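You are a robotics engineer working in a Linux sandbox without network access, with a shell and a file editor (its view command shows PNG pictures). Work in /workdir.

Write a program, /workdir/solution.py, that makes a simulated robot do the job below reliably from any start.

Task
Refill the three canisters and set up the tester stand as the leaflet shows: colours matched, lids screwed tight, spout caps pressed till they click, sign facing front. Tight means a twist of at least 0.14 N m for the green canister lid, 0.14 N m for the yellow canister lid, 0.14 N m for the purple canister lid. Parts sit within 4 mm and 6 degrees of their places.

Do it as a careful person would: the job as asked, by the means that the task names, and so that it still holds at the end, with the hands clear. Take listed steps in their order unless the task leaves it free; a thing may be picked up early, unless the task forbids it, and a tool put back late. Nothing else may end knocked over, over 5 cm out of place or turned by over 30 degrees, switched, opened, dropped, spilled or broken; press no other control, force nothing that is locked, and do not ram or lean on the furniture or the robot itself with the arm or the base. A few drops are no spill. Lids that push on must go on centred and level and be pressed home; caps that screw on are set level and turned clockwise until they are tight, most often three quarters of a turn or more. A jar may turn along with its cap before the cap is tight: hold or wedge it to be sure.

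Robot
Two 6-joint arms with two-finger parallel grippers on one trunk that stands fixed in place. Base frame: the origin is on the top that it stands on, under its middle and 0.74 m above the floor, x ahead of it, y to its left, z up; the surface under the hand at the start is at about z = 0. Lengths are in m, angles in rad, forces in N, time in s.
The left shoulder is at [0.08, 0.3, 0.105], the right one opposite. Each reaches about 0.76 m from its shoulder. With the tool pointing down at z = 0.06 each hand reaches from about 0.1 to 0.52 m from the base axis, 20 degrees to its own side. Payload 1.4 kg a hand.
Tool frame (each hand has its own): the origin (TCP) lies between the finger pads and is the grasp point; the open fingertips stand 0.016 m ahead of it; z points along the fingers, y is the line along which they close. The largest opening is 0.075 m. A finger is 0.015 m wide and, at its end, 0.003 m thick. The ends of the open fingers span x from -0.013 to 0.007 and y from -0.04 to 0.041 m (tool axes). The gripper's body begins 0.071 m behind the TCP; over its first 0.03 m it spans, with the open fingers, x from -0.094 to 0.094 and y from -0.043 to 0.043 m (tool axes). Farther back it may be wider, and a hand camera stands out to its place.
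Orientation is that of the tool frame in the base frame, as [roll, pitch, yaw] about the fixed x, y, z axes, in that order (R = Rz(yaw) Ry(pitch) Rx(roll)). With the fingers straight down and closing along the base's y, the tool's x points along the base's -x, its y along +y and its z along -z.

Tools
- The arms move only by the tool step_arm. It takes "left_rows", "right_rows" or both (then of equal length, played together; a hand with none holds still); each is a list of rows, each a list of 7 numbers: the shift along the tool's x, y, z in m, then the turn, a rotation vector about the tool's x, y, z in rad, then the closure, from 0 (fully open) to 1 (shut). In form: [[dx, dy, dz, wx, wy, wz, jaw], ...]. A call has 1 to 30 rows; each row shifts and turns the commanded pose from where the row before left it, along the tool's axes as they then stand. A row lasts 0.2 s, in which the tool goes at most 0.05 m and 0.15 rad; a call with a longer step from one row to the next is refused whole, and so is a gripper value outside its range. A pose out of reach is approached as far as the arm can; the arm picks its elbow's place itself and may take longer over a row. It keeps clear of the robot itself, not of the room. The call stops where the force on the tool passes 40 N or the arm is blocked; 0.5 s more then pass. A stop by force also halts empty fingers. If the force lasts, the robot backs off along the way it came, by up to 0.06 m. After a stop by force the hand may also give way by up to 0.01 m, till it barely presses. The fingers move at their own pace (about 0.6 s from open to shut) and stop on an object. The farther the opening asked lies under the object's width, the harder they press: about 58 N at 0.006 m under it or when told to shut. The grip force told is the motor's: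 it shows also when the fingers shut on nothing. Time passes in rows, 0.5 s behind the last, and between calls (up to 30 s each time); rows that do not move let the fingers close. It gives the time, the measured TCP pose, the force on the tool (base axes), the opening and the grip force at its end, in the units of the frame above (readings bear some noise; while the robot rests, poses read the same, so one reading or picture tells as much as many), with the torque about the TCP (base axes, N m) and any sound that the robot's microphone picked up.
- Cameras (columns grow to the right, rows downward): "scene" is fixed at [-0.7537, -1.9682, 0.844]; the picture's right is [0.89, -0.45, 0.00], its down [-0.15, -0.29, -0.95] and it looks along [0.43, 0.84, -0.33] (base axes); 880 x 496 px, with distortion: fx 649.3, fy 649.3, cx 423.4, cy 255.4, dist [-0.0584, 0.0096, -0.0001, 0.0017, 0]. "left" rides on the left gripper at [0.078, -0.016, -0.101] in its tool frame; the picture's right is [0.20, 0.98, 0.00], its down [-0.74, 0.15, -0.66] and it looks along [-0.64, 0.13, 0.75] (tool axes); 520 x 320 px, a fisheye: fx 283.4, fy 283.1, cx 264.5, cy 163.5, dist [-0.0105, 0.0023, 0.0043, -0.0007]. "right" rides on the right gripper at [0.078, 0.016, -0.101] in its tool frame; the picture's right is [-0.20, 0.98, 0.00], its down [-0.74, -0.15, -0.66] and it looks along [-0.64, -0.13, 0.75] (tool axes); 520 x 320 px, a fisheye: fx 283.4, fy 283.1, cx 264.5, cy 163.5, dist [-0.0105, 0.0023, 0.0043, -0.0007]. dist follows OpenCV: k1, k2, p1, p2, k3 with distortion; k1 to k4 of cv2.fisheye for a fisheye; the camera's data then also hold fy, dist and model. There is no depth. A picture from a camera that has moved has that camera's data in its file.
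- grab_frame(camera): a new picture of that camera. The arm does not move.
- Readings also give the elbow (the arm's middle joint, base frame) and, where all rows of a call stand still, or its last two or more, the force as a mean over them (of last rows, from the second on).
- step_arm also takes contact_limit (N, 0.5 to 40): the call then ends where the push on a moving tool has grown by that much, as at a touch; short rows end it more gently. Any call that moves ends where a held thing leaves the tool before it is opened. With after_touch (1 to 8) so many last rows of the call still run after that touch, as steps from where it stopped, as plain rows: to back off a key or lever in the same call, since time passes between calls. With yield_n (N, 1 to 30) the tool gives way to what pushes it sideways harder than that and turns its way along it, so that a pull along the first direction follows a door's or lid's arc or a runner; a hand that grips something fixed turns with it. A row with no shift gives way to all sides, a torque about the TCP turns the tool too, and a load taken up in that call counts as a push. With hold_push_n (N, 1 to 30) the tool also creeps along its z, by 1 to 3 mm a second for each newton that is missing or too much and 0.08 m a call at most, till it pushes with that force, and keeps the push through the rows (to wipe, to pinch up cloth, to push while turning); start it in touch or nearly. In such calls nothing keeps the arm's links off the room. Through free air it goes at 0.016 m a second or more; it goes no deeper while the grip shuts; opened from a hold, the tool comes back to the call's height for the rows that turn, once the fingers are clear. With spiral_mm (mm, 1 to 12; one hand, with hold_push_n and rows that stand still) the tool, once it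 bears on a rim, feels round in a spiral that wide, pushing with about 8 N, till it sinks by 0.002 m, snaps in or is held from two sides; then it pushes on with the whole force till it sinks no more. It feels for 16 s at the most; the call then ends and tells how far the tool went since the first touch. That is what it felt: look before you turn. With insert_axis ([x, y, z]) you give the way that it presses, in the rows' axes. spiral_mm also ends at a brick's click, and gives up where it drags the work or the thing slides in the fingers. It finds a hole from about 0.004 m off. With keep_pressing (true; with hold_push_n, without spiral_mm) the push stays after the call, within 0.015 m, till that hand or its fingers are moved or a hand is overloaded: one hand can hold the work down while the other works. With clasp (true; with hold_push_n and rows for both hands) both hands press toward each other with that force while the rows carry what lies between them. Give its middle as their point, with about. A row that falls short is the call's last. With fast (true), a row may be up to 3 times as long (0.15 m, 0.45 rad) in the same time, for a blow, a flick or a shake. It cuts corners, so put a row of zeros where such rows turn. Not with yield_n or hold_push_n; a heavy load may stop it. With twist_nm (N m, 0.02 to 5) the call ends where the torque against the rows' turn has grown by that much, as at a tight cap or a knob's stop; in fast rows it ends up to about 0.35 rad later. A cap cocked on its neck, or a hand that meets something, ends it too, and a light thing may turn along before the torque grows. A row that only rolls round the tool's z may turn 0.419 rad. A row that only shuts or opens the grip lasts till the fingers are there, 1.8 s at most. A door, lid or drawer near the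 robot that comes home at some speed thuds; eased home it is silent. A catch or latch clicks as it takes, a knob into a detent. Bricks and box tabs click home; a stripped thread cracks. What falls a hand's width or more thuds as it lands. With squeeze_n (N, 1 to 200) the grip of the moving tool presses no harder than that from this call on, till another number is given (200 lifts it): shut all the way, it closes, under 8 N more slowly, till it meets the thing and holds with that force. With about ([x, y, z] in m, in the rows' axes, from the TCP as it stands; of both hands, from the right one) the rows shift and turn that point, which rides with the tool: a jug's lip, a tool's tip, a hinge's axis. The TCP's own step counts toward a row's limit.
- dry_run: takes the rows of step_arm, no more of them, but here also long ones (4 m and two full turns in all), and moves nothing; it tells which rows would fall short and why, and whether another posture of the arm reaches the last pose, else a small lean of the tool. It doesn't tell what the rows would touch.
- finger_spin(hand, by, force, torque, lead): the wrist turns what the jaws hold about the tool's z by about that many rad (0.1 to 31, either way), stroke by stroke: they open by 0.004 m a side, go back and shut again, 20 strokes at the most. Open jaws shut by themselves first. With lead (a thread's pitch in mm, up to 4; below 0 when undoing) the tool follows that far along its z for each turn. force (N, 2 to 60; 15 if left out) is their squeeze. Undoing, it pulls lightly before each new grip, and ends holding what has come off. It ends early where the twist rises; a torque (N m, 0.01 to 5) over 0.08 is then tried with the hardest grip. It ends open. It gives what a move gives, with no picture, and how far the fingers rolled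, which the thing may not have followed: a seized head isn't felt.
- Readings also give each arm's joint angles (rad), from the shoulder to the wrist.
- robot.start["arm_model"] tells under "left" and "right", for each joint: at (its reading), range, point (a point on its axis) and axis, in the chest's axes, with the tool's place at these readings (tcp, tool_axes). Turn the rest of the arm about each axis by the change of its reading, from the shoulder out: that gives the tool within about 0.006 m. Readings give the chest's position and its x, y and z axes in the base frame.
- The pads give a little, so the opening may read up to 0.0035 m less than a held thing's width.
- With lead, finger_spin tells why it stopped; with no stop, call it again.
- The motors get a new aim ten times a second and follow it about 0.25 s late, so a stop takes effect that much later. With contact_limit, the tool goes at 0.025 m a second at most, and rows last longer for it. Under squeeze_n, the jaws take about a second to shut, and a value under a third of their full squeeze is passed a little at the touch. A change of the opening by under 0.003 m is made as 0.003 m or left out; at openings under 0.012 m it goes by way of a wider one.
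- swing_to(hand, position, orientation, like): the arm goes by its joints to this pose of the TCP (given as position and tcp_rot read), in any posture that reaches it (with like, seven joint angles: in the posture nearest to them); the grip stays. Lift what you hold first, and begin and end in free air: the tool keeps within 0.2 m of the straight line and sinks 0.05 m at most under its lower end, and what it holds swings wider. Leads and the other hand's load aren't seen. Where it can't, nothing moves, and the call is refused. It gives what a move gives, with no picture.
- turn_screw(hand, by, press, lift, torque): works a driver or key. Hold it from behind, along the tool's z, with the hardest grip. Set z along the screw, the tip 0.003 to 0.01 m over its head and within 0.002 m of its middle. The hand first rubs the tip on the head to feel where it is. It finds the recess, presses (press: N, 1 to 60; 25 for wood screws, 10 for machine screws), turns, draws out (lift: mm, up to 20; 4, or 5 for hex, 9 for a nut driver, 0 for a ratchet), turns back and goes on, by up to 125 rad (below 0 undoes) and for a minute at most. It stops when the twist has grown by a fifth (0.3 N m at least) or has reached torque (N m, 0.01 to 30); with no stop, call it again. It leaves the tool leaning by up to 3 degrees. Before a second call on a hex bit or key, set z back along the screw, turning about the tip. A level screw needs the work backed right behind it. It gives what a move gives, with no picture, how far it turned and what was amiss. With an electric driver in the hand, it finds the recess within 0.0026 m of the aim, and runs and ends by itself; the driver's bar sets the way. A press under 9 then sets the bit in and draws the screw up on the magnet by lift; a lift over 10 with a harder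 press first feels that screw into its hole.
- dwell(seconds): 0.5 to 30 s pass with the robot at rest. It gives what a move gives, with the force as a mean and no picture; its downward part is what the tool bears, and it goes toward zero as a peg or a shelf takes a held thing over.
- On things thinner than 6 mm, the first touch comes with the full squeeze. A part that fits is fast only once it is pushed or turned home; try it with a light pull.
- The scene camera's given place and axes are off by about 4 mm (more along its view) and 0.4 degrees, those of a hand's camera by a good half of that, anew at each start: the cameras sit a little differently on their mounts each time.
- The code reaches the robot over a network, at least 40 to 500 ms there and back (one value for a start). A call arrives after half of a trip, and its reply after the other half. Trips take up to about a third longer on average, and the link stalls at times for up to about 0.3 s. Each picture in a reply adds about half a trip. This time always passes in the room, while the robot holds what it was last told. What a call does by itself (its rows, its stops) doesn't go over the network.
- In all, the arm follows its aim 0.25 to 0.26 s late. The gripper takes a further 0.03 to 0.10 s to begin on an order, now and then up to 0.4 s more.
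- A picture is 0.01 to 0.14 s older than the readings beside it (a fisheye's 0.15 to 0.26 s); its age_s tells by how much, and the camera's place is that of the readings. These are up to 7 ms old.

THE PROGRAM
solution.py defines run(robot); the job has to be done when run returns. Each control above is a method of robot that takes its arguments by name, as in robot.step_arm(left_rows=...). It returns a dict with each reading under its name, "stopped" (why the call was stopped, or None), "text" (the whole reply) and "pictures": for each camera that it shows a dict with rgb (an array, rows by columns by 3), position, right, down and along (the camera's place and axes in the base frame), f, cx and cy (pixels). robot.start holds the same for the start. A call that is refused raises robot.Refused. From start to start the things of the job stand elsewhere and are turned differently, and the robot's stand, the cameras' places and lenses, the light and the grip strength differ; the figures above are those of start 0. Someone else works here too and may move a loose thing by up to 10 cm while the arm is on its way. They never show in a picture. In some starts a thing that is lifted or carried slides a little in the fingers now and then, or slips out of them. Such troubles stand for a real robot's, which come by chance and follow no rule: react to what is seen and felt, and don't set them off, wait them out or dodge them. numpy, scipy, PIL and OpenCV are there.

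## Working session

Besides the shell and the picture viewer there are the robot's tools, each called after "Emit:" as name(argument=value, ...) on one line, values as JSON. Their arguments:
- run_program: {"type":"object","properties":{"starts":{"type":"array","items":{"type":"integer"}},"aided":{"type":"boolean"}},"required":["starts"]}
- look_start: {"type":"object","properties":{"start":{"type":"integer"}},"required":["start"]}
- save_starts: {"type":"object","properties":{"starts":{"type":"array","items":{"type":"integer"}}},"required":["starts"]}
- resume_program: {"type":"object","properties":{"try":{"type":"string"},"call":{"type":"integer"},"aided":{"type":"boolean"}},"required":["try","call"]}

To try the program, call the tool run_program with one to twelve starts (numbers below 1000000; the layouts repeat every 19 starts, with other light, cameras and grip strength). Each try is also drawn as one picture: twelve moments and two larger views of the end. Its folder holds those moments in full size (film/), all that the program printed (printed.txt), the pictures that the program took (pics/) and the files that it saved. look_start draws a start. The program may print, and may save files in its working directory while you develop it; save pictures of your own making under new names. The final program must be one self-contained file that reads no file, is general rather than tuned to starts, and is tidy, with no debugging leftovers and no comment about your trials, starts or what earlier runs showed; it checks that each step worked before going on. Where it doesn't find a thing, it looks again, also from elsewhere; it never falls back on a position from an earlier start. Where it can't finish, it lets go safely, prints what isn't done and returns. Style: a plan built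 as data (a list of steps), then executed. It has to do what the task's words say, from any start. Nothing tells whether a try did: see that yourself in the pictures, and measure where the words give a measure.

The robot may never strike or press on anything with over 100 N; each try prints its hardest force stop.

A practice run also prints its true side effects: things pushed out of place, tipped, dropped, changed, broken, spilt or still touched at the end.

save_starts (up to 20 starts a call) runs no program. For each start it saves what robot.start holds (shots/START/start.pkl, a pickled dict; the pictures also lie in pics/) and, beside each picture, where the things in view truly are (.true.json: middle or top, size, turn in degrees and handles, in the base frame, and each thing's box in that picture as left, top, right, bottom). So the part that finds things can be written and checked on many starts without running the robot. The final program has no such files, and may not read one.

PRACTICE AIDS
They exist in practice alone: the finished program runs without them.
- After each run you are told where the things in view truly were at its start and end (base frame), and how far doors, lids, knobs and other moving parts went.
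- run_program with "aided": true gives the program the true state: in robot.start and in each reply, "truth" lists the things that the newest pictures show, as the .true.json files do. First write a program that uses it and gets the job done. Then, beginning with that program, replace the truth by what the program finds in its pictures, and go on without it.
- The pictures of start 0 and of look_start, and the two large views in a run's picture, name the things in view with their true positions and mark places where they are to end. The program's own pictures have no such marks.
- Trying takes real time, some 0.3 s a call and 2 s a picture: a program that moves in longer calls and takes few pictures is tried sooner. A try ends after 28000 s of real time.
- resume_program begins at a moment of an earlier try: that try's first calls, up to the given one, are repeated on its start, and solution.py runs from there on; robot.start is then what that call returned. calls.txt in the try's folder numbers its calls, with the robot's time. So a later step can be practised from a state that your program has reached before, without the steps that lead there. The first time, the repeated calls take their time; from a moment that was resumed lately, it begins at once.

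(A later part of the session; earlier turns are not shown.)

```bash
cd /workdir/dev; cat src/1_head.py src/2_arm.py
```

```text
"""Refill the three wipes canisters and set up the tester stand as its leaflet shows.

The hand cameras find every part by fitting its outline to the edges in their pictures.
One Kalman filter holds the parts' poses together with the errors of both arms' readings,
so each picture also calibrates the arm that took it. The job is a list of steps, and each
step is checked by sight or feel before the next begins. Units are m, rad, N and s.
"""
import itertools
from collections import namedtuple

import cv2
import numpy as np
from scipy.ndimage import binary_closing, minimum_filter1d
from scipy.spatial.distance import cdist
from scipy.spatial.transform import Rotation

COLOURS = ("green", "yellow", "purple")
UP = np.array([0.0, 0.0, 1.0])


class Trouble(Exception):
    """An action did not work out; the step may be tried again."""


class NoRoute(Trouble):
    """The arm cannot get there without touching something."""


# ---------------------------------------------------------------- poses

def turn(vector):
    return cv2.Rodrigues(np.asarray(vector, float))[0]


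def turn_vector(matrix):
    return Rotation.from_matrix(matrix).as_rotvec()


def pose(position=(0, 0, 0), axes=np.eye(3)):
    result = np.eye(4)
    result[:3, :3], result[:3, 3] = axes, position
    return result


def inverse(frame):
    return pose(-frame[:3, :3].T @ frame[:3, 3], frame[:3, :3].T)


def twist_pose(twist):
    return pose(twist[:3], turn(twist[3:]))


def adjoint(frame):
    """Takes a small shift and turn in the frame's own axes to the outer axes."""
    axes = frame[:3, :3]
    return np.block([[axes, np.cross(frame[:3, 3], axes.T).T], [np.zeros((3, 3)), axes]])


def apply(frame, points):
    return np.asarray(points) @ frame[:3, :3].T + frame[:3, 3]


def shifted(frame, shift):
    return pose(frame[:3, 3] + shift, frame[:3, :3])


def turned(frame, vector, pivot):
    axes = turn(vector)
    return pose(pivot - axes @ pivot, axes) @ frame


def blend(first, second, share):
    swing = turn_vector(second[:3, :3] @ first[:3, :3].T)
    return pose(first[:3, 3] + share * (second[:3, 3] - first[:3, 3]), turn(share * swing) @ first[:3, :3])


def nearest_axes(columns):
    left, _, right = np.linalg.svd(np.array(columns, float).T)
    return left @ right


def tool_axes(heading, lean):
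    """Fingers down, leaning towards the heading and closing across it."""
    return turn(UP * heading) @ turn([0, -lean, 0]) @ np.diag([-1.0, 1.0, -1.0])


def lean_of(frame):
    """The angle between a frame's z and the vertical."""
    return float(np.arccos(np.clip(frame[2, 2], -1, 1)))


def length(vector):
    return float(np.linalg.norm(vector))


# ---------------------------------------------------------------- the parts' shapes
# Each has its origin under its middle, with z up. An edge's shade names what lies on its
# inner side: a colour, "own" for the part's colour, "light", "dark" or "any".

Tube = namedtuple("Tube", "y inner outer bottom top")
Box = namedtuple("Box", "low high")
Circle = namedtuple("Circle", "y radius z outward upward shade")
Flank = namedtuple("Flank", "radius bottom top shade")
Line = namedtuple("Line", "start end inward facing shade")
Shape = namedtuple("Shape", "solids edges width height colour_z")

RING_Y = {"green": 0.095, "yellow": 0.0, "purple": -0.095}
PLATE_Z, RING_Z, SLOT_X, RAIL_Z, BLOCK_SLOT_Z = 0.006, 0.03, -0.066, 0.0153, 0.005
SIGN_END = 0.075


def rectangle(x0, x1, y, z, sense, shade, facing=0):
    """Four level edges. With facing, each counts only from its outer (1) or inner (-1) side."""
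    sides = [((x0, -y), (x0, y), (1, 0)), ((x1, -y), (x1, y), (-1, 0)),
             ((x0, y), (x1, y), (0, -1)), ((x0, -y), (x1, -y), (0, 1))]
    return [Line((*a, z), (*b, z), (sense * u, sense * v, 0), (-facing * u, -facing * v, 0) if facing else UP, shade)
            for a, b, (u, v) in sides]


def stand_shape():
    solids = [Box((-0.078, -0.145, 0), (0.039, 0.145, PLATE_Z)),
              Box((SLOT_X - 0.006, -0.08, 0), (SLOT_X + 0.006, 0.08, RAIL_Z))]
    edges = (rectangle(-0.0775, 0.0391, 0.1444, PLATE_Z, 1, "dark", -1) + rectangle(-0.0775, 0.0391, 0.1444, 0, 1, "dark", 1)
             + rectangle(SLOT_X - 0.006, SLOT_X + 0.006, 0.0796, RAIL_Z, 1, "light")
             + rectangle(SLOT_X - 0.0019, SLOT_X + 0.0019, 0.0755, RAIL_Z, -1, "light"))
    for colour, y in RING_Y.items():
        solids.append(Tube(y, 0.0282, 0.032, 0, RING_Z - 0.0005))
        edges += [Circle(y, 0.032, RING_Z, -1, 0, colour), Circle(y, 0.0276, RING_Z - 0.002, 1, 0, colour),
                  Circle(y, 0.032, PLATE_Z, 0, 1, colour), Circle(y, 0.0277, PLATE_Z, 0, 1, colour)]
    return Shape(solids, edges, 0.29, RING_Z, 0.02)


def sign_shape():
    """A thin red board along y, with its printed face towards -x."""
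    x, y, z = 0.0015, SIGN_END, 0.045
    edges = []
    for end in (-y, y):
        edges += [Line((-x, 0, z), (-x, end, z), (1, 0, 0), UP, "own"), Line((x, 0, z), (x, end, z), (-1, 0, 0), (-1, 0, 0), "own"),
                  Line((-x, end, z), (x, end, z), (0, -np.sign(end), 0), (-1, 0, 0), "own")]
    for side, shade in ((1, "own"), (-1, "any")):
        for end in (-y, y):
            edges += [Line((side * x, 0, 0), (side * x, end, 0), (-side, 0, 1), (side, 0, 0), shade),
                      Line((side * x, end, 0), (side * x, end, z), (0, -np.sign(end), 0), (side, 0, 0), shade)]
    return Shape([Box((-x, -y, 0), (x, y, z))], edges, 2 * x, z, 0.035)


def fingers_shape():
    """The edges of the open fingers that their own camera sees, in the tool frame."""
    edges = []
    for side in (-1, 1):
        edges.append(Line((-0.0088, side * 0.0375, 0.012), (-0.0389, side * 0.0375, -0.03), (1, 0, 0), (1, 0, 0), "dark"))
        edges += [Line((0.0076, side * y0, z0), (0.0076, side * y1, z1), (0, -side, 0), (1, 0, 0), "dark")
                  for y0, z0, y1, z1 in ((0.0396, 0.012, 0.0426, -0.005), (0.0434, -0.012, 0.0549, -0.04))]
    return Shape([], edges, 0, 0, 0.1)


SHAPES = {
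    "fingers": fingers_shape(),
    "stand": stand_shape(),
    "sign": sign_shape(),
    "block": Shape([Box((-0.016, -0.05, 0), (0.016, 0.05, 0.015))], [], 0.032, 0.015, 0),
    "canister": Shape([Tube(0, 0.0238, 0.0262, 0, 0.099)],
                      [Circle(0, 0.0264, 0.0003, 0, 1, "light"), Circle(0, 0.0266, 0.0106, 0, 1, "own"),
                       Circle(0, 0.0267, 0.0814, 0, -1, "own"), Flank(0.0268, 0.015, 0.077, "own"),
                       Circle(0, 0.0268, 0.0999, -1, 0, "light"), Circle(0, 0.0232, 0.0989, 1, 0, "light")], 0.053, 0.1, 0.046),
    "roll": Shape([Tube(0, 0, 0.0212, 0, 0.0816), Tube(0, 0, 0.005, 0, 0.101)],
                  [Circle(0, 0.0219, 0.0157, 0, 1, "own"), Circle(0, 0.0219, 0.0543, 0, -1, "own"), Flank(0.022, 0.019, 0.051, "own"),
                   Flank(0.022, 0.057, 0.079, "any"), Circle(0, 0.0211, 0.0815, -1, 0, "light")], 0.044, 0.101, 0.035),
    "lid": Shape([Tube(0, 0.009, 0.0306, 0, 0.0167), Tube(0, 0.009, 0.012, 0, 0.023)],
                 [Circle(0, 0.0307, 0, 0, 1, "own"), Circle(0, 0.0307, 0.0168, -1, 0, "own"),
                  Circle(0, 0.0088, 0.023, 1, 0, "own")], 0.0612, 0.023, 0.012),
    "cap": Shape([Tube(0, 0, 0.0163, 0, 0.013)],
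                 [Circle(0, 0.0163, 0.0003, 0, 1, "own"), Circle(0, 0.0164, 0.013, -1, 0, "own")], 0.0326, 0.014, 0.009),
}


def sample_edge(edge, eye):
    """Points on an edge as seen from the eye, with its direction and the way to its inner side."""
    if isinstance(edge, Circle):
        angles = np.linspace(0, 2 * np.pi, 48 if edge.radius > 0.01 else 20, endpoint=False)
        out = np.c_[np.cos(angles), np.sin(angles), 0 * angles]
        return out * edge.radius + [0, edge.y, edge.z], np.cross(UP, out), out * edge.outward + UP * edge.upward
    if isinstance(edge, Flank):
        spread = np.arccos(min(1, edge.radius / max(length(eye[:2]), 1e-6)))
        angles = np.arctan2(eye[1], eye[0]) + np.repeat([-spread, spread], 12)
        out = np.c_[np.cos(angles), np.sin(angles), 0 * angles]
        return out * edge.radius + np.outer(np.tile(np.linspace(edge.bottom, edge.top, 12), 2), UP), out * 0 + UP, -out
    run = np.subtract(edge.end, edge.start)
    count = int(np.clip(length(run) / 0.003, 2, 24))
    points = edge.start + np.outer((np.arange(count) + 0.5) / count, run)
    if np.dot(eye - edge.start, edge.facing) < 0:
        points = points[:0]
    return points, points * 0 + run / length(run), points * 0 + edge.inward


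def hides(solid, eye, points, grow):
    """Which points the solid, grown by so much, hides from the eye."""
    ray = points - eye
    ray[np.abs(ray) < 1e-9] = 1e-9
    if isinstance(solid, Box):
        ends = np.array([(np.array(solid.low) - grow - eye) / ray, (np.array(solid.high) + grow - eye) / ray])
        return np.maximum(ends.min(0).max(1), 0) < np.minimum(ends.max(0).min(1), 1)
    ends = np.clip((np.array([[solid.bottom - grow], [solid.top + grow]]) - eye[2]) / ray[:, 2], 0, 1)
    first, last = ends.min(0), ends.max(0)
    start, ray = eye[:2] - [0, solid.y], ray[:, :2]
    closest = np.clip(-(ray @ start) / (ray ** 2).sum(1), first, last)
    radii = np.linalg.norm(start + np.array([first, closest, last])[..., None] * ray, axis=2)
    return (last > first) & (radii[1] < solid.outer + grow) & (radii.max(0) > solid.inner - grow)


def distance_to(solid, points):
    if isinstance(solid, Box):
        outside = np.maximum(solid.low - points, points - solid.high)
    else:
        outside = np.stack([np.hypot(points[..., 0], points[..., 1] - solid.y) - solid.outer,
                            np.maximum(solid.bottom - points[..., 2], points[..., 2] - solid.top)], -1)
    return np.linalg.norm(np.maximum(outside, 0), axis=-1) + np.minimum(outside.max(-1), 0)


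def surface_points(solid):
    if isinstance(solid, Box):
        return np.array(list(itertools.product(*map(np.linspace, solid.low, solid.high, (2, 9, 3)))))
    angles = np.linspace(0, 2 * np.pi, 10, endpoint=False)
    return np.array([[radius * np.cos(a), solid.y + radius * np.sin(a), z] for z in np.linspace(solid.bottom, solid.top, 4)
                     for radius, a in [(0, 0), *itertools.product([solid.outer], angles)]])


class Seat(namedtuple("Seat", "support place entry mouth released")):
    """Where a part is to rest on its support, and at what heights over that it comes in, meets the mouth and is released."""

    def pose(self, above=0.0):
        return (self.support.pose @ self.place if self.support else self.place) @ pose(UP * above)

    def release(self):
        return self.pose(self.released)

    def height(self, part):
        return (inverse(self.pose()) @ part.pose)[2, 3]

    def has_taken(self, part):
        """Whether the part is so far into the mouth that it may be released."""
        x, y, z = (inverse(self.release()) @ part.pose)[:3, 3]
        return np.hypot(x, y) < 0.006 and z < max(0.003, 0.35 * (self.mouth - self.released))


class Part:
    """A thing on the bench. While an arm holds it, its place is told in that tool's frame."""

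    def __init__(self, kind, colour=None):
        self.kind, self.colour, self.shape = kind, colour, SHAPES[kind]
        self.name = f"{colour} {kind}" if colour in COLOURS else kind
        self.place = None
        self.lost_at = np.array([0.3, 0, 0])
        self.seat = None
        self.handled = False
        self.holder = None
        self.support = None
        self.states = None

    @property
    def pose(self):
        return self.holder.tool @ self.place if self.holder else self.place

    @property
    def hidden(self):
        """A roll in its canister and a cap on its lid show no outline of their own."""
        return bool(self.support) and self.kind in ("roll", "cap")

    @property
    def position(self):
        return self.pose[:3, 3]


# ---------------------------------------------------------------- the arms

JOINTS = [0, 1, 3, 4, 5, 6]
SQUARE = np.array([0, 0, 1, 1, 1, 0]) * np.pi / 2
STIFFNESS = np.array([80, 80, 80, 10, 10, 10])
OPEN_GAP = 0.075
# A finger's sections, in the tool frame: z, its two ends in x, and its thickness.
FINGER = [(0.016, -0.007, 0.0075, 0.003), (0.0, -0.018, 0.0075, 0.005), (-0.015, -0.029, 0.008, 0.008),
          (-0.03, -0.041, 0.008, 0.014), (-0.045, -0.062, 0.008, 0.023), (-0.06, -0.095, 0.008, 0.029)]
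PAD = np.array([-0.001, 0.0, 0.008])
# An arm's errors: joint offsets, play in the joints, and the poses of its base and its tool.
OFFSETS, PLAY, BASE, TOOL = (slice(6 * i, 6 * i + 6) for i in range(4))
PLAY_SPREAD = 0.0022
ERROR_SPREAD = np.repeat([0.025, PLAY_SPREAD, 0.007, 0.015, 0.005, 0.01], [6, 6, 3, 3, 3, 3])


def finger_points(gap, side, count=2):
    return np.array([[x, side * (gap / 2 + y), z] for z, back, front, thickness in FINGER
                     for x in np.linspace(back, front, count) for y in (0, thickness)])


class Arm:
    """One arm: its kinematics, its calibration and the calls that move it."""

    def __init__(self, link, side):
        self.link, self.side = link, side
        start = link.reading
        model, chest = start["arm_model"][side], np.array(start["chest position"])
        self.limits = np.array(model["range"])[JOINTS]
        self.zero = np.array(model["at"])[JOINTS]
        self.pivots = np.array(model["point"])[JOINTS] + chest
        self.axes = np.array([axis / length(axis) for axis in np.array(model["axis"])[JOINTS]])
        self.tip = pose(model["tcp"] + chest, nearest_axes(model["tool_axes"]))
        self.tip, self.pivots, self.axes = self.chain(SQUARE)
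        self.zero = SQUARE
        tool = pose(self.read("position"), Rotation.from_euler("xyz", self.read("tcp_rot")).as_matrix())
        camera = start["pictures"][side]
        self.mount = inverse(tool) @ pose(camera["position"], nearest_axes([camera[k] for k in ("right", "down", "along")]))
        self.mount_checked = False
        self.errors = np.zeros(len(ERROR_SPREAD))
        self.states = None
        self.seen_at = self.joints
        self.aim = self.told
        self.jaw = 0.0
        self.load = None

    def read(self, name):
        return self.link.reading[f"{self.side}_{name}"]

    @property
    def joints(self):
        return np.array(self.read("joint angles"))[JOINTS]

    @property
    def gap(self):
        return self.read("finger_gap")

    @property
    def told(self):
        """The tool's pose by the bare readings."""
        return self.chain(self.joints)[0]

    @property
    def tool(self):
        return self.true_tool(self.joints)

    @property
    def camera(self):
        return self.tool @ self.mount

    def chain(self, joints):
        """The uncalibrated tool pose, and a point on each joint's axis with its direction."""
        frame, pivots, axes = np.eye(4), [], []
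        for pivot, axis, angle in zip(self.pivots, self.axes, joints - self.zero):
            pivots.append(apply(frame, pivot))
            axes.append(frame[:3, :3] @ axis)
            frame = frame @ turned(np.eye(4), axis * angle, pivot)
        return frame @ self.tip, np.array(pivots), np.array(axes)

    def base_error(self):
        return pose(self.pivots[0]) @ twist_pose(self.errors[BASE]) @ pose(-self.pivots[0])

    def true_tool(self, joints):
        frame = self.chain(joints + self.errors[OFFSETS] + self.errors[PLAY])[0]
        return self.base_error() @ frame @ twist_pose(self.errors[TOOL])

    def error_twists(self):
        """How each error moves the hand, as twists in the base frame."""
        _, pivots, axes = self.chain(self.joints + self.errors[OFFSETS])
        joints = adjoint(self.base_error()) @ np.vstack([np.cross(pivots, axes).T, axes.T])
        return np.hstack([joints, joints, adjoint(pose(self.pivots[0])), adjoint(self.tool)])

    def solve(self, tool, margin=0.02):
        """The joint readings that put the tool truly at this pose, or None."""
        frame = inverse(self.base_error()) @ tool @ inverse(twist_pose(self.errors[TOOL])) @ inverse(self.tip)
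        base, shoulder, elbow, wrist = self.pivots[:4]
        hub = np.array([*self.pivots[5, :2], self.pivots[4, 2]])
        centre = apply(frame, hub) - base
        heading = np.arctan2(centre[1], centre[0])
        rest = turn(-UP * heading) @ frame[:3, :3]
        pitch = np.arctan2(rest[0, 2], rest[2, 2])
        reach = turn(-UP * heading) @ centre + base - turn([0, pitch, 0]) @ (hub - wrist) - shoulder
        upper, fore = length(elbow - shoulder), length(wrist - elbow)
        cosine = (reach @ reach - upper ** 2 - fore ** 2) / (2 * upper * fore)
        if abs(cosine) > 0.96:
            return None
        bend = np.arccos(cosine)
        lift = np.arctan2(reach[0], reach[2]) - np.arctan2(fore * np.sin(bend), upper + fore * cosine)
        bend -= np.arctan2((wrist - elbow)[0], (wrist - elbow)[2])
        joints = SQUARE - self.errors[OFFSETS] - self.errors[PLAY] + [
            heading * self.axes[0, 2], lift, bend, pitch - lift - bend,
            np.arcsin(np.clip(-rest[1, 2], -1, 1)) * self.axes[4, 0], np.arctan2(rest[1, 0], rest[1, 1]) * self.axes[5, 2]]
        inside = (joints > self.limits[:, 0] + margin) & (joints < self.limits[:, 1] - margin)
        return joints if inside.all() and abs(joints[4] - SQUARE[4]) < 1.3 else None

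    def hand_balls(self, gap):
        """Balls (x, y, z, radius) that cover the fingers, gripper and camera, in the tool frame."""
        points = np.vstack([finger_points(gap, side, 6) for side in (-1, 1)]
                           + [list(itertools.product(np.linspace(-0.098, 0.01, 6), np.linspace(-0.045, 0.045, 5), [-0.063, -0.09]))])
        lens = self.mount[:3, 3]
        balls = [[*(lens + [0.009, 0, -0.011]), 0.021], [0.04, lens[1] / 2, -0.12, 0.012], [0.01, 0, -0.123, 0.012]]
        balls += [[-0.044, 0, z, 0.032] for z in (-0.11, -0.145, -0.18)]
        return np.vstack([np.c_[points, np.zeros(len(points))], balls])

    def link_balls(self, joints):
        """Balls along the base and upper arm, and along the forearm and wrist."""
        _, pivots, axes = self.chain(joints + self.errors[OFFSETS])
        near = [[*self.pivots[0, :2], 0.04, 0.055]] + [[*p, 0.042] for p in np.linspace(pivots[1], pivots[2], 8)]
        far = [[*p, 0.04] for p in np.linspace(pivots[2], pivots[3], 7)]
        far.append([*(pivots[4] + 0.02 * axes[4] * self.axes[4, 0]), 0.042])
        return np.array(near), np.array(far)

    def body_balls(self):
        hand = self.hand_balls(self.gap)
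        return np.vstack([np.c_[apply(self.tool, hand[:, :3]), hand[:, 3]], *self.link_balls(self.joints)])

    def strain(self, joints):
        """A cost for a posture that is twisted or close to a joint's end."""
        slack = np.minimum(joints - self.limits[:, 0], self.limits[:, 1] - joints)
        return (np.clip(1 - slack / 0.25, 0, None) ** 2).sum() + 0.08 * joints[5] ** 2 + 0.8 * (joints[4] - SQUARE[4]) ** 2 + max(0, 0.7 - joints[2])

    def play(self, aims, **options):
        """Send the aim through these uncalibrated poses. Only a contact that was asked for may stop it."""
        rows, start = [], self.aim
        for aim in aims:
            step = inverse(self.aim) @ aim
            count = int(max(length(step[:3, 3]) / 0.048, length(turn_vector(step[:3, :3])) / 0.145)) + 1
            for stop in [blend(self.aim, aim, (i + 1) / count) for i in range(count)]:
                step = inverse(self.aim) @ stop
                rows.append([*map(float, step[:3, 3]), *map(float, turn_vector(step[:3, :3])), float(self.jaw)])
                self.aim = stop
        for first in range(0, len(rows), 30):
            stopped = self.link.call("step_arm", **{f"{self.side}_rows": rows[first:first + 30]}, **options)["stopped"]
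            if stopped and "as was asked" in stopped:
                line, way = ((frame - start)[:3, 3] for frame in (self.aim, self.told))
                self.aim = blend(start, self.aim, np.clip(way @ line / (line @ line), 0, 1))
                return
            if stopped:
                self.aim = self.told
                raise Trouble(f"the {self.side} arm was {stopped}")

    def travel(self, path):
        """Follow joint waypoints through free air. There the tool comes to rest near its aim, which keeps that from drifting."""
        self.play([self.chain(joints)[0] for joints in path])
        self.aim = blend(self.aim, self.told, 0.25)

    def aim_for(self, tool, force=0.0):
        """Where to aim so that the soft joints keep the tool at a true pose while its pads press down so hard."""
        joints = self.solve(tool, -0.2)
        if joints is None:
            raise Trouble(f"the {self.side} arm cannot reach there")
        _, pivots, axes = self.chain(joints + self.errors[OFFSETS])
        return self.chain(joints - force * np.cross(axes, apply(tool, PAD) - pivots)[:, 2] / STIFFNESS)[0]

    def move(self, tools, **options):
        """Go through these true poses, keeping the aim's present lead over the tool."""
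        lead = inverse(self.told) @ self.aim
        self.play([self.aim_for(tool) @ lead for tool in tools], **options)

    def press(self, tools, force):
        """Go through these true poses with no lead but what presses down so hard."""
        self.play([self.aim_for(tool, force) for tool in tools])

    def steer(self, tool, within, tries=2):
        """Close in on a pose by the joints' readings."""
        for _ in range(tries):
            miss = inverse(self.tool) @ tool
            if length(miss[:3, 3]) > within or length(turn_vector(miss[:3, :3])) > 12 * within:
                self.move([tool])

    def set_gap(self, gap, **options):
        self.jaw = float(np.clip(1 - gap / OPEN_GAP, 0, 1))
        self.play([self.aim], **options)

    def grips(self, part):
        return -min(0.005, 0.7 * part.shape.width) < self.gap - part.shape.width < 0.004


class Link:
    """The calls to the robot, with the newest readings and whether something was heard to snap in."""

    def __init__(self, robot):
        self.robot, self.reading = robot, dict(robot.start)
        self.snapped = False

    def call(self, name, **arguments):
        try:
            reply = getattr(self.robot, name)(**arguments)
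        except self.robot.Refused as refusal:
            raise Trouble(f"{name} was refused: {refusal}") from None
        self.reading.update(reply)
        self.snapped |= any(sound in reply["text"] for sound in ("snap", "click"))
        return reply
```

```bash
cd /workdir/dev; cat src/5_job.py
```

```text
# ---------------------------------------------------------------- the skills

# Postures to look from, but for the first joint: to the robot's middle, straight ahead, outwards and round the arm's foot.
INWARD, AHEAD = [-0.3, 1.45, 1.4, 1.2, 1.9], [-0.1, 1.55, 1.45, 1.57, 0]
OUTWARD, NEAR = [-0.3, 1.45, 1.4, 1.95, -1.9], [-0.6, 1.7, 1.45, 1.95, 1.3]
SURVEY = [[heading, *rest] for rest, headings in ((INWARD, (0.55, 0, -0.8)), (NEAR, (-1.0, 0.2)), (AHEAD, (0.6, 0, -0.6)),
                                                  (OUTWARD, (-0.4, 0.8))) for heading in headings]
SEARCH = [[heading, *rest] for rest in (AHEAD, INWARD, OUTWARD, NEAR) for heading in np.arange(-1.2, 1.3, 0.4)]
CLEAR_SIGHT = np.array([0, -0.3, 0.95])
TRIES = 4
HARDEST_GRIP = 58
STROKE_PRESSES = (10, 35, 35, 35, 35, 35, 35)
TIGHT_TWIST, SCREWED_DOWN = 0.22, 0.004
CAP_PRESSES = (4, 14, 22, 28, 33)
# The way of the sign's lower corner: across the slot, along it, over its floor, and how far the sign is tipped.
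SLOTTING = np.array([(0.003, -0.012, 0.013, 0.1), (0.003, -0.012, 0.003, 0.1), (-0.007, -0.012, 0.003, 0.1),
                     (-0.018, -0.012, 0.003, 0.1), (0, -0.012, 0.002, 0.1), (0, 0.012, 0.002, 0.1), (0, 0.012, 0, 0.04),
                     (0, 0.012, -0.002, -0.02), (0, 0, -0.005, -0.02), (0, 0, -0.003, 0)])
SKEW, UPRIGHT = 0.06, 0.05


class Job:
    def __init__(self, robot):
        self.link = Link(robot)
        self.arms = [Arm(self.link, side) for side in ("left", "right")]
        self.world = World(self.arms)
        self.planner = Planner(self.world)
        self.upset = False

    def photograph(self, arm):
        return Picture(self.link.call("grab_frame", camera=arm.side)["pictures"][arm.side], arm, self.arms)

    def look(self, arm):
        return self.world.observe(arm, self.photograph(arm))

    def park(self, arm):
        goal = TUCKED + [-0.1, 0, 0, 0, 0, 0]
        if length(arm.joints - goal) > 0.2:
            arm.travel(self.planner.route(arm, goal))

    def go(self, arm, joints):
        """Bring an arm to a posture, with the other one parked if it is anywhere near."""
        other = next(each for each in self.arms if each is not arm)
        if abs(other.tool[1, 3] - arm.true_tool(joints)[1, 3]) < 0.4:
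            self.park(other)
        arm.travel(self.planner.route(arm, joints))

    def view_from(self, arm, joints):
        """Look from a posture. Returns what was seen, or None if there is not known to be room for it."""
        if self.planner.clearances(arm, [np.array(joints)], arm.gap, ignore=self.arms).min() < 0.015:
            return None
        try:
            self.go(arm, np.array(joints))
        except NoRoute:
            return None
        return self.look(arm)

    def survey(self):
        for arm in self.arms:
            arm.travel(joint_path([arm.joints, arm.joints - [0, 0.25, 0, 0, 0, 0]])[1:])
        for arm in self.arms:
            views = SURVEY
            for _ in range(2):
                views = [view for view in views if self.view_from(arm, view) is None]
            self.park(arm)
        for part in self.world.parts:
            self.find(part)

    def find(self, part):
        """Unless it is known where the part is, look from view after view, first towards where it was lost."""
        def remoteness(view):
            sight = apply(inverse(view[0].true_tool(np.array(view[1])) @ view[0].mount), part.lost_at * [1, 1, 0])
            return length(sight / length(sight) - CLEAR_SIGHT) + length(sight)

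        views = list(itertools.product(self.arms, SEARCH))
        while part.place is None:
            if not views:
                raise Trouble(f"the {part.name} is nowhere to be seen")
            views.sort(key=remoteness)
            self.view_from(*views.pop(0))

    def approach(self, part, reach):
        """Bring the open fingers round the part, looking on the way down."""
        arm, planned = reach.arm, part.position
        relative = inverse(pose(planned) if part.kind != "sign" else part.pose) @ reach.tool
        arm.jaw = 1 - reach.gap / OPEN_GAP
        self.go(arm, arm.solve(shifted(reach.tool, UP * reach.hover), -0.1))
        for above in (reach.hover, 0):
            if part not in self.look(arm) and above and not part.support:
                self.world.forget(part)
            if part.place is None or length(part.position - planned) > 0.02:
                raise Trouble(f"the {part.name} is not where it was")
            tool = (pose(part.position) if part.kind != "sign" else part.pose) @ relative
            if above:
                arm.move([shifted(tool, UP * above * 0.6), shifted(tool, UP * 0.003)])
            arm.steer(tool, 0.0025)

    def grip(self, arm, part, squeeze):
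        arm.set_gap(0, squeeze_n=squeeze)
        if not arm.grips(part):
            raise Trouble(f"the fingers missed the {part.name}")

    def take(self, part, reach):
        arm, grip = reach.arm, GRIPS[part.kind]
        self.planner.tried.append(reach.tool)
        self.approach(part, reach)
        self.grip(arm, part, grip.squeeze)
        held = inverse(arm.tool) @ part.pose
        middle = apply(held, UP * grip.height)
        square = np.cross(held[:3, 2], held[:3, 2] * [1, 0, 1])
        self.world.put(part, shifted(turned(held, square, middle), -middle * [0, 1, 0]), IN_HAND, holder=arm)
        arm.load, part.handled, self.link.snapped = part, True, False
        arm.move([shifted(arm.tool, UP * reach.hover)])
        self.check_load(arm)

    def check_load(self, arm):
        """See that the part is still in the fingers, and where."""
        if not arm.grips(arm.load):
            raise Trouble(f"the {arm.load.name} has slipped")
        picture = self.photograph(arm)
        if arm.load not in self.world.observe(arm, picture):
            self.world.refit_load(arm, picture)

    def insert(self, arm, part, seat, yaw):
        """Line the held part up over the seat's mouth by sight and lower it till it touches."""
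        def tool(height):
            return seat.pose(height) @ yaw @ inverse(part.place)

        for _ in range(TRIES):
            for above in (0.007, 0.004):
                self.check_load(arm)
                arm.steer(tool(seat.mouth + above), 0.001)
            arm.move([tool(seat.released - 0.003)], contact_limit=10)
            self.look(arm)
            if seat.has_taken(part):
                return
            arm.press([tool(seat.entry)], 0)
        raise Trouble(f"the {part.name} does not go into its place")

    def slot_in(self, arm, sign, seat):
        """Feel for the rail's top, work one corner of the sign into the slot and along to its end, then lower the other."""
        end = np.sign(arm.tool[1, 0])

        def tool(across, along, height, tip, yaw=0):
            tipped = turned(np.eye(4), [-end * tip, 0, 0], np.array([0, end * SIGN_END, 0]))
            return seat.pose() @ pose([across, end * along, height], turn(UP * yaw)) @ tipped @ inverse(sign.place)

        for _ in range(TRIES):
            arm.press([tool(0, 0, seat.mouth + 0.012, 0, SKEW)], 0)
            self.check_load(arm)
            arm.steer(tool(0, 0, seat.mouth + 0.008, 0, SKEW), 0.0015)
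            arm.move([tool(0, 0, seat.mouth - 0.007, 0, SKEW)])
            sign.place = sign.place @ pose(UP * (seat.mouth - seat.height(sign)))
            arm.press([tool(0, 0, seat.mouth + 0.008, 0, SKEW), shifted(tool(*SLOTTING[0]), UP * 0.01)], 0)
            for above in (0.004, 0):
                self.check_load(arm)
                arm.steer(shifted(tool(*SLOTTING[0]), UP * above), 0.001)
            arm.move([tool(*row) for leg in zip(SLOTTING, SLOTTING[1:]) for row in np.linspace(*leg, 4)[1:]])
            self.check_load(arm)
            if seat.has_taken(sign) and abs((inverse(seat.pose()) @ sign.pose)[0, 3]) < 0.003:
                return
            arm.press([shifted(arm.tool, UP * 0.02)], 0)
        raise Trouble("the sign does not go into its slot")

    def let_go(self, arm, part, seat):
        """Open the fingers, rise, and see that the part has stayed."""
        if part.kind == "sign" and seat.support:
            self.world.put(part, seat.pose(), IN_SLOT, support=seat.support)
        else:
            self.world.put(part, seat.pose() if seat.released else part.pose, SET_DOWN, support=seat.support)
        arm.load = None
        arm.set_gap(GRIPS[part.kind].leaving)
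        self.look(arm)
        arm.move([shifted(arm.tool, UP * hover_over(part))])
        if part not in self.look(arm) and not part.hidden:
            self.world.forget(part)
        elif not seat.has_taken(part):
            part.support = None

    def put_down(self, part, seats):
        """Leave the held part at the first of these seats that its arm reaches."""
        arm = part.holder
        for seat in seats:
            reach = self.planner.to_leave(arm, part, part.place, seat, strict=False)
            if reach.tool is not None:
                yaw = inverse(seat.release()) @ reach.tool @ part.place
                self.go(arm, arm.solve(shifted(reach.tool, UP * reach.hover), -0.1))
                if part.kind == "sign" and seat.support:
                    self.slot_in(arm, part, seat)
                else:
                    self.insert(arm, part, seat, yaw)
                return self.let_go(arm, part, seat)
        raise Trouble(f"there is nowhere to put the {part.name}")

    def place(self, part):
        """Bring a part to its seat, by way of the bench if one grip will not do."""
        self.find(self.world.stand)
        for _ in range(TRIES):
            self.find(part)
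            if part.support:
                return
            seat = part.seat
            if not part.holder:
                reach, seat = self.planner.first_leg(part, seat)
                self.take(part, reach)
            self.put_down(part, [seat] + self.planner.free_spots(part))
        raise Trouble(f"the {part.name} does not get to its place")

    def screw(self, lid):
        """Turn the lid stroke by stroke. Pressing on it keeps the canister from turning along."""
        self.place(lid)
        arm, tools, entry = self.planner.stroke(lid)
        relative = [pose(-lid.position) @ tool for tool in tools]

        def around(indices):
            return [pose(lid.position) @ relative[i] for i in indices]

        self.approach(lid, Reach(0, arm, tools[entry], hover_over(lid), OPEN_GAP))
        at, last = entry, len(tools) - 1
        for force in STROKE_PRESSES:
            arm.press(around(range(at, -1, -1)), 0)
            self.look(arm)
            arm.steer(*around([0]), 0.002)
            self.grip(arm, lid, HARDEST_GRIP)
            arm.press(around([0]), force)
            twists = []
            for at in range(2 - last % 2, last + 1, 2):
                arm.press(around([at - 1, at]), force)
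                twists.append(arm.read("wrist_torque")[2])
            arm.press(around([last]), 0)
            arm.set_gap(OPEN_GAP)
            self.world.doubt(lid, SET_DOWN)
            self.look(arm)
            if np.mean(twists[-4:]) > TIGHT_TWIST:
                arm.press(around(range(last, entry - 1, -1)), 0)
                arm.move([shifted(arm.tool, UP * hover_over(lid))])
                if lid not in self.look(arm) or lid.seat.height(lid) > -SCREWED_DOWN:
                    raise Trouble(f"the {lid.name} is hard to turn but not down")
                return
        raise Trouble(f"the {lid.name} does not get tight")

    def press(self, cap):
        """Unless the cap has snapped in already, press on it with the shut fingertips till it does."""
        self.place(cap)
        lid = cap.support
        if self.link.snapped:
            return
        cap.place = cap.seat.release()
        reach = self.planner.to_touch(cap, lambda lean: presses_on(cap, lean), 0.02, 0)
        arm, relative = reach.arm, pose(-lid.position) @ reach.tool
        arm.jaw = 1.0
        self.go(arm, arm.solve(shifted(reach.tool, UP * reach.hover), -0.1))
        for above in (0.008, 0.005):
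            self.look(arm)
            arm.steer(pose(lid.position + UP * above) @ relative, 0.0015)
        tool = pose(lid.position) @ relative
        for force in CAP_PRESSES:
            if not self.link.snapped:
                arm.press([tool], force)
        arm.press([tool, shifted(tool, UP * reach.hover)], 0)
        if not self.link.snapped:
            if not self.world.is_capped(arm, self.photograph(arm), lid):
                self.world.forget(cap)
            raise Trouble(f"the {cap.name} does not click")

    def straighten(self, sign):
        """The slot leaves the sign some play: pinch it upright if it has tipped."""
        seat, grip = sign.seat, GRIPS["sign"]
        for _ in range(TRIES):
            self.place(sign)
            if lean_of(inverse(seat.pose()) @ sign.pose) < UPRIGHT:
                return
            reach = self.planner.to_touch(sign, lambda lean: grips_on(sign, seat.pose(), lean), hover_over(sign), grip.leaving)
            self.approach(sign, reach)
            self.grip(reach.arm, sign, grip.squeeze)
            self.let_go(reach.arm, sign, seat)
        raise Trouble("the sign does not stay upright")

    def recover(self):
        """After a mishap, give up what is no longer held and raise the hands."""
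        for arm in self.arms:
            if arm.load and not arm.grips(arm.load):
                self.world.forget(arm.load)
                arm.load = None
            if not arm.load and arm.jaw == 1:
                arm.set_gap(OPEN_GAP)
            for rise in (0.06, 0.04, 0.02):
                if arm.tool[2, 3] < 0.17 and arm.solve(shifted(arm.tool, UP * rise), 0) is not None:
                    arm.press([shifted(arm.tool, UP * rise)], 0)
                    break
        self.upset = False

    def free_hands(self):
        """Set down whatever is still held."""
        for arm in self.arms:
            if arm.load:
                self.put_down(arm.load, self.planner.free_spots(arm.load))

    def stand_back(self):
        for arm in self.arms:
            self.park(arm)

    def attempt(self, action, *arguments):
        """Carry out an action, trying again after each mishap. Returns whether it worked."""
        for _ in range(TRIES):
            try:
                if self.upset:
                    self.recover()
                action(self, *arguments)
                return True
            except Trouble as trouble:
                self.upset = True
                print(f"Mishap: {trouble}")
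        return False

    def execute(self, plan):
        """Work through the steps. Once one fails, the later ones of its colour are left out."""
        given_up = set()
        for action, kind, colour in plan:
            part = self.world.part(kind, colour)
            if colour in given_up or not self.attempt(action, part):
                print(f"Not done: {action.__name__} the {part.name}")
                given_up.add(colour)
                self.attempt(Job.free_hands)
        self.attempt(Job.stand_back)


# ---------------------------------------------------------------- the job, in the leaflet's order

PLAN = ([(Job.place, kind, colour) for kind in ("canister", "roll") for colour in COLOURS]
        + [(action, "lid", colour) for colour in COLOURS for action in (Job.place, Job.screw)]
        + [(action, "cap", colour) for colour in COLOURS for action in (Job.place, Job.press)]
        + [(action, "sign", "red") for action in (Job.place, Job.straighten)])


def run(robot):
    job = Job(robot)
    job.attempt(Job.survey)
    job.execute(PLAN)
```

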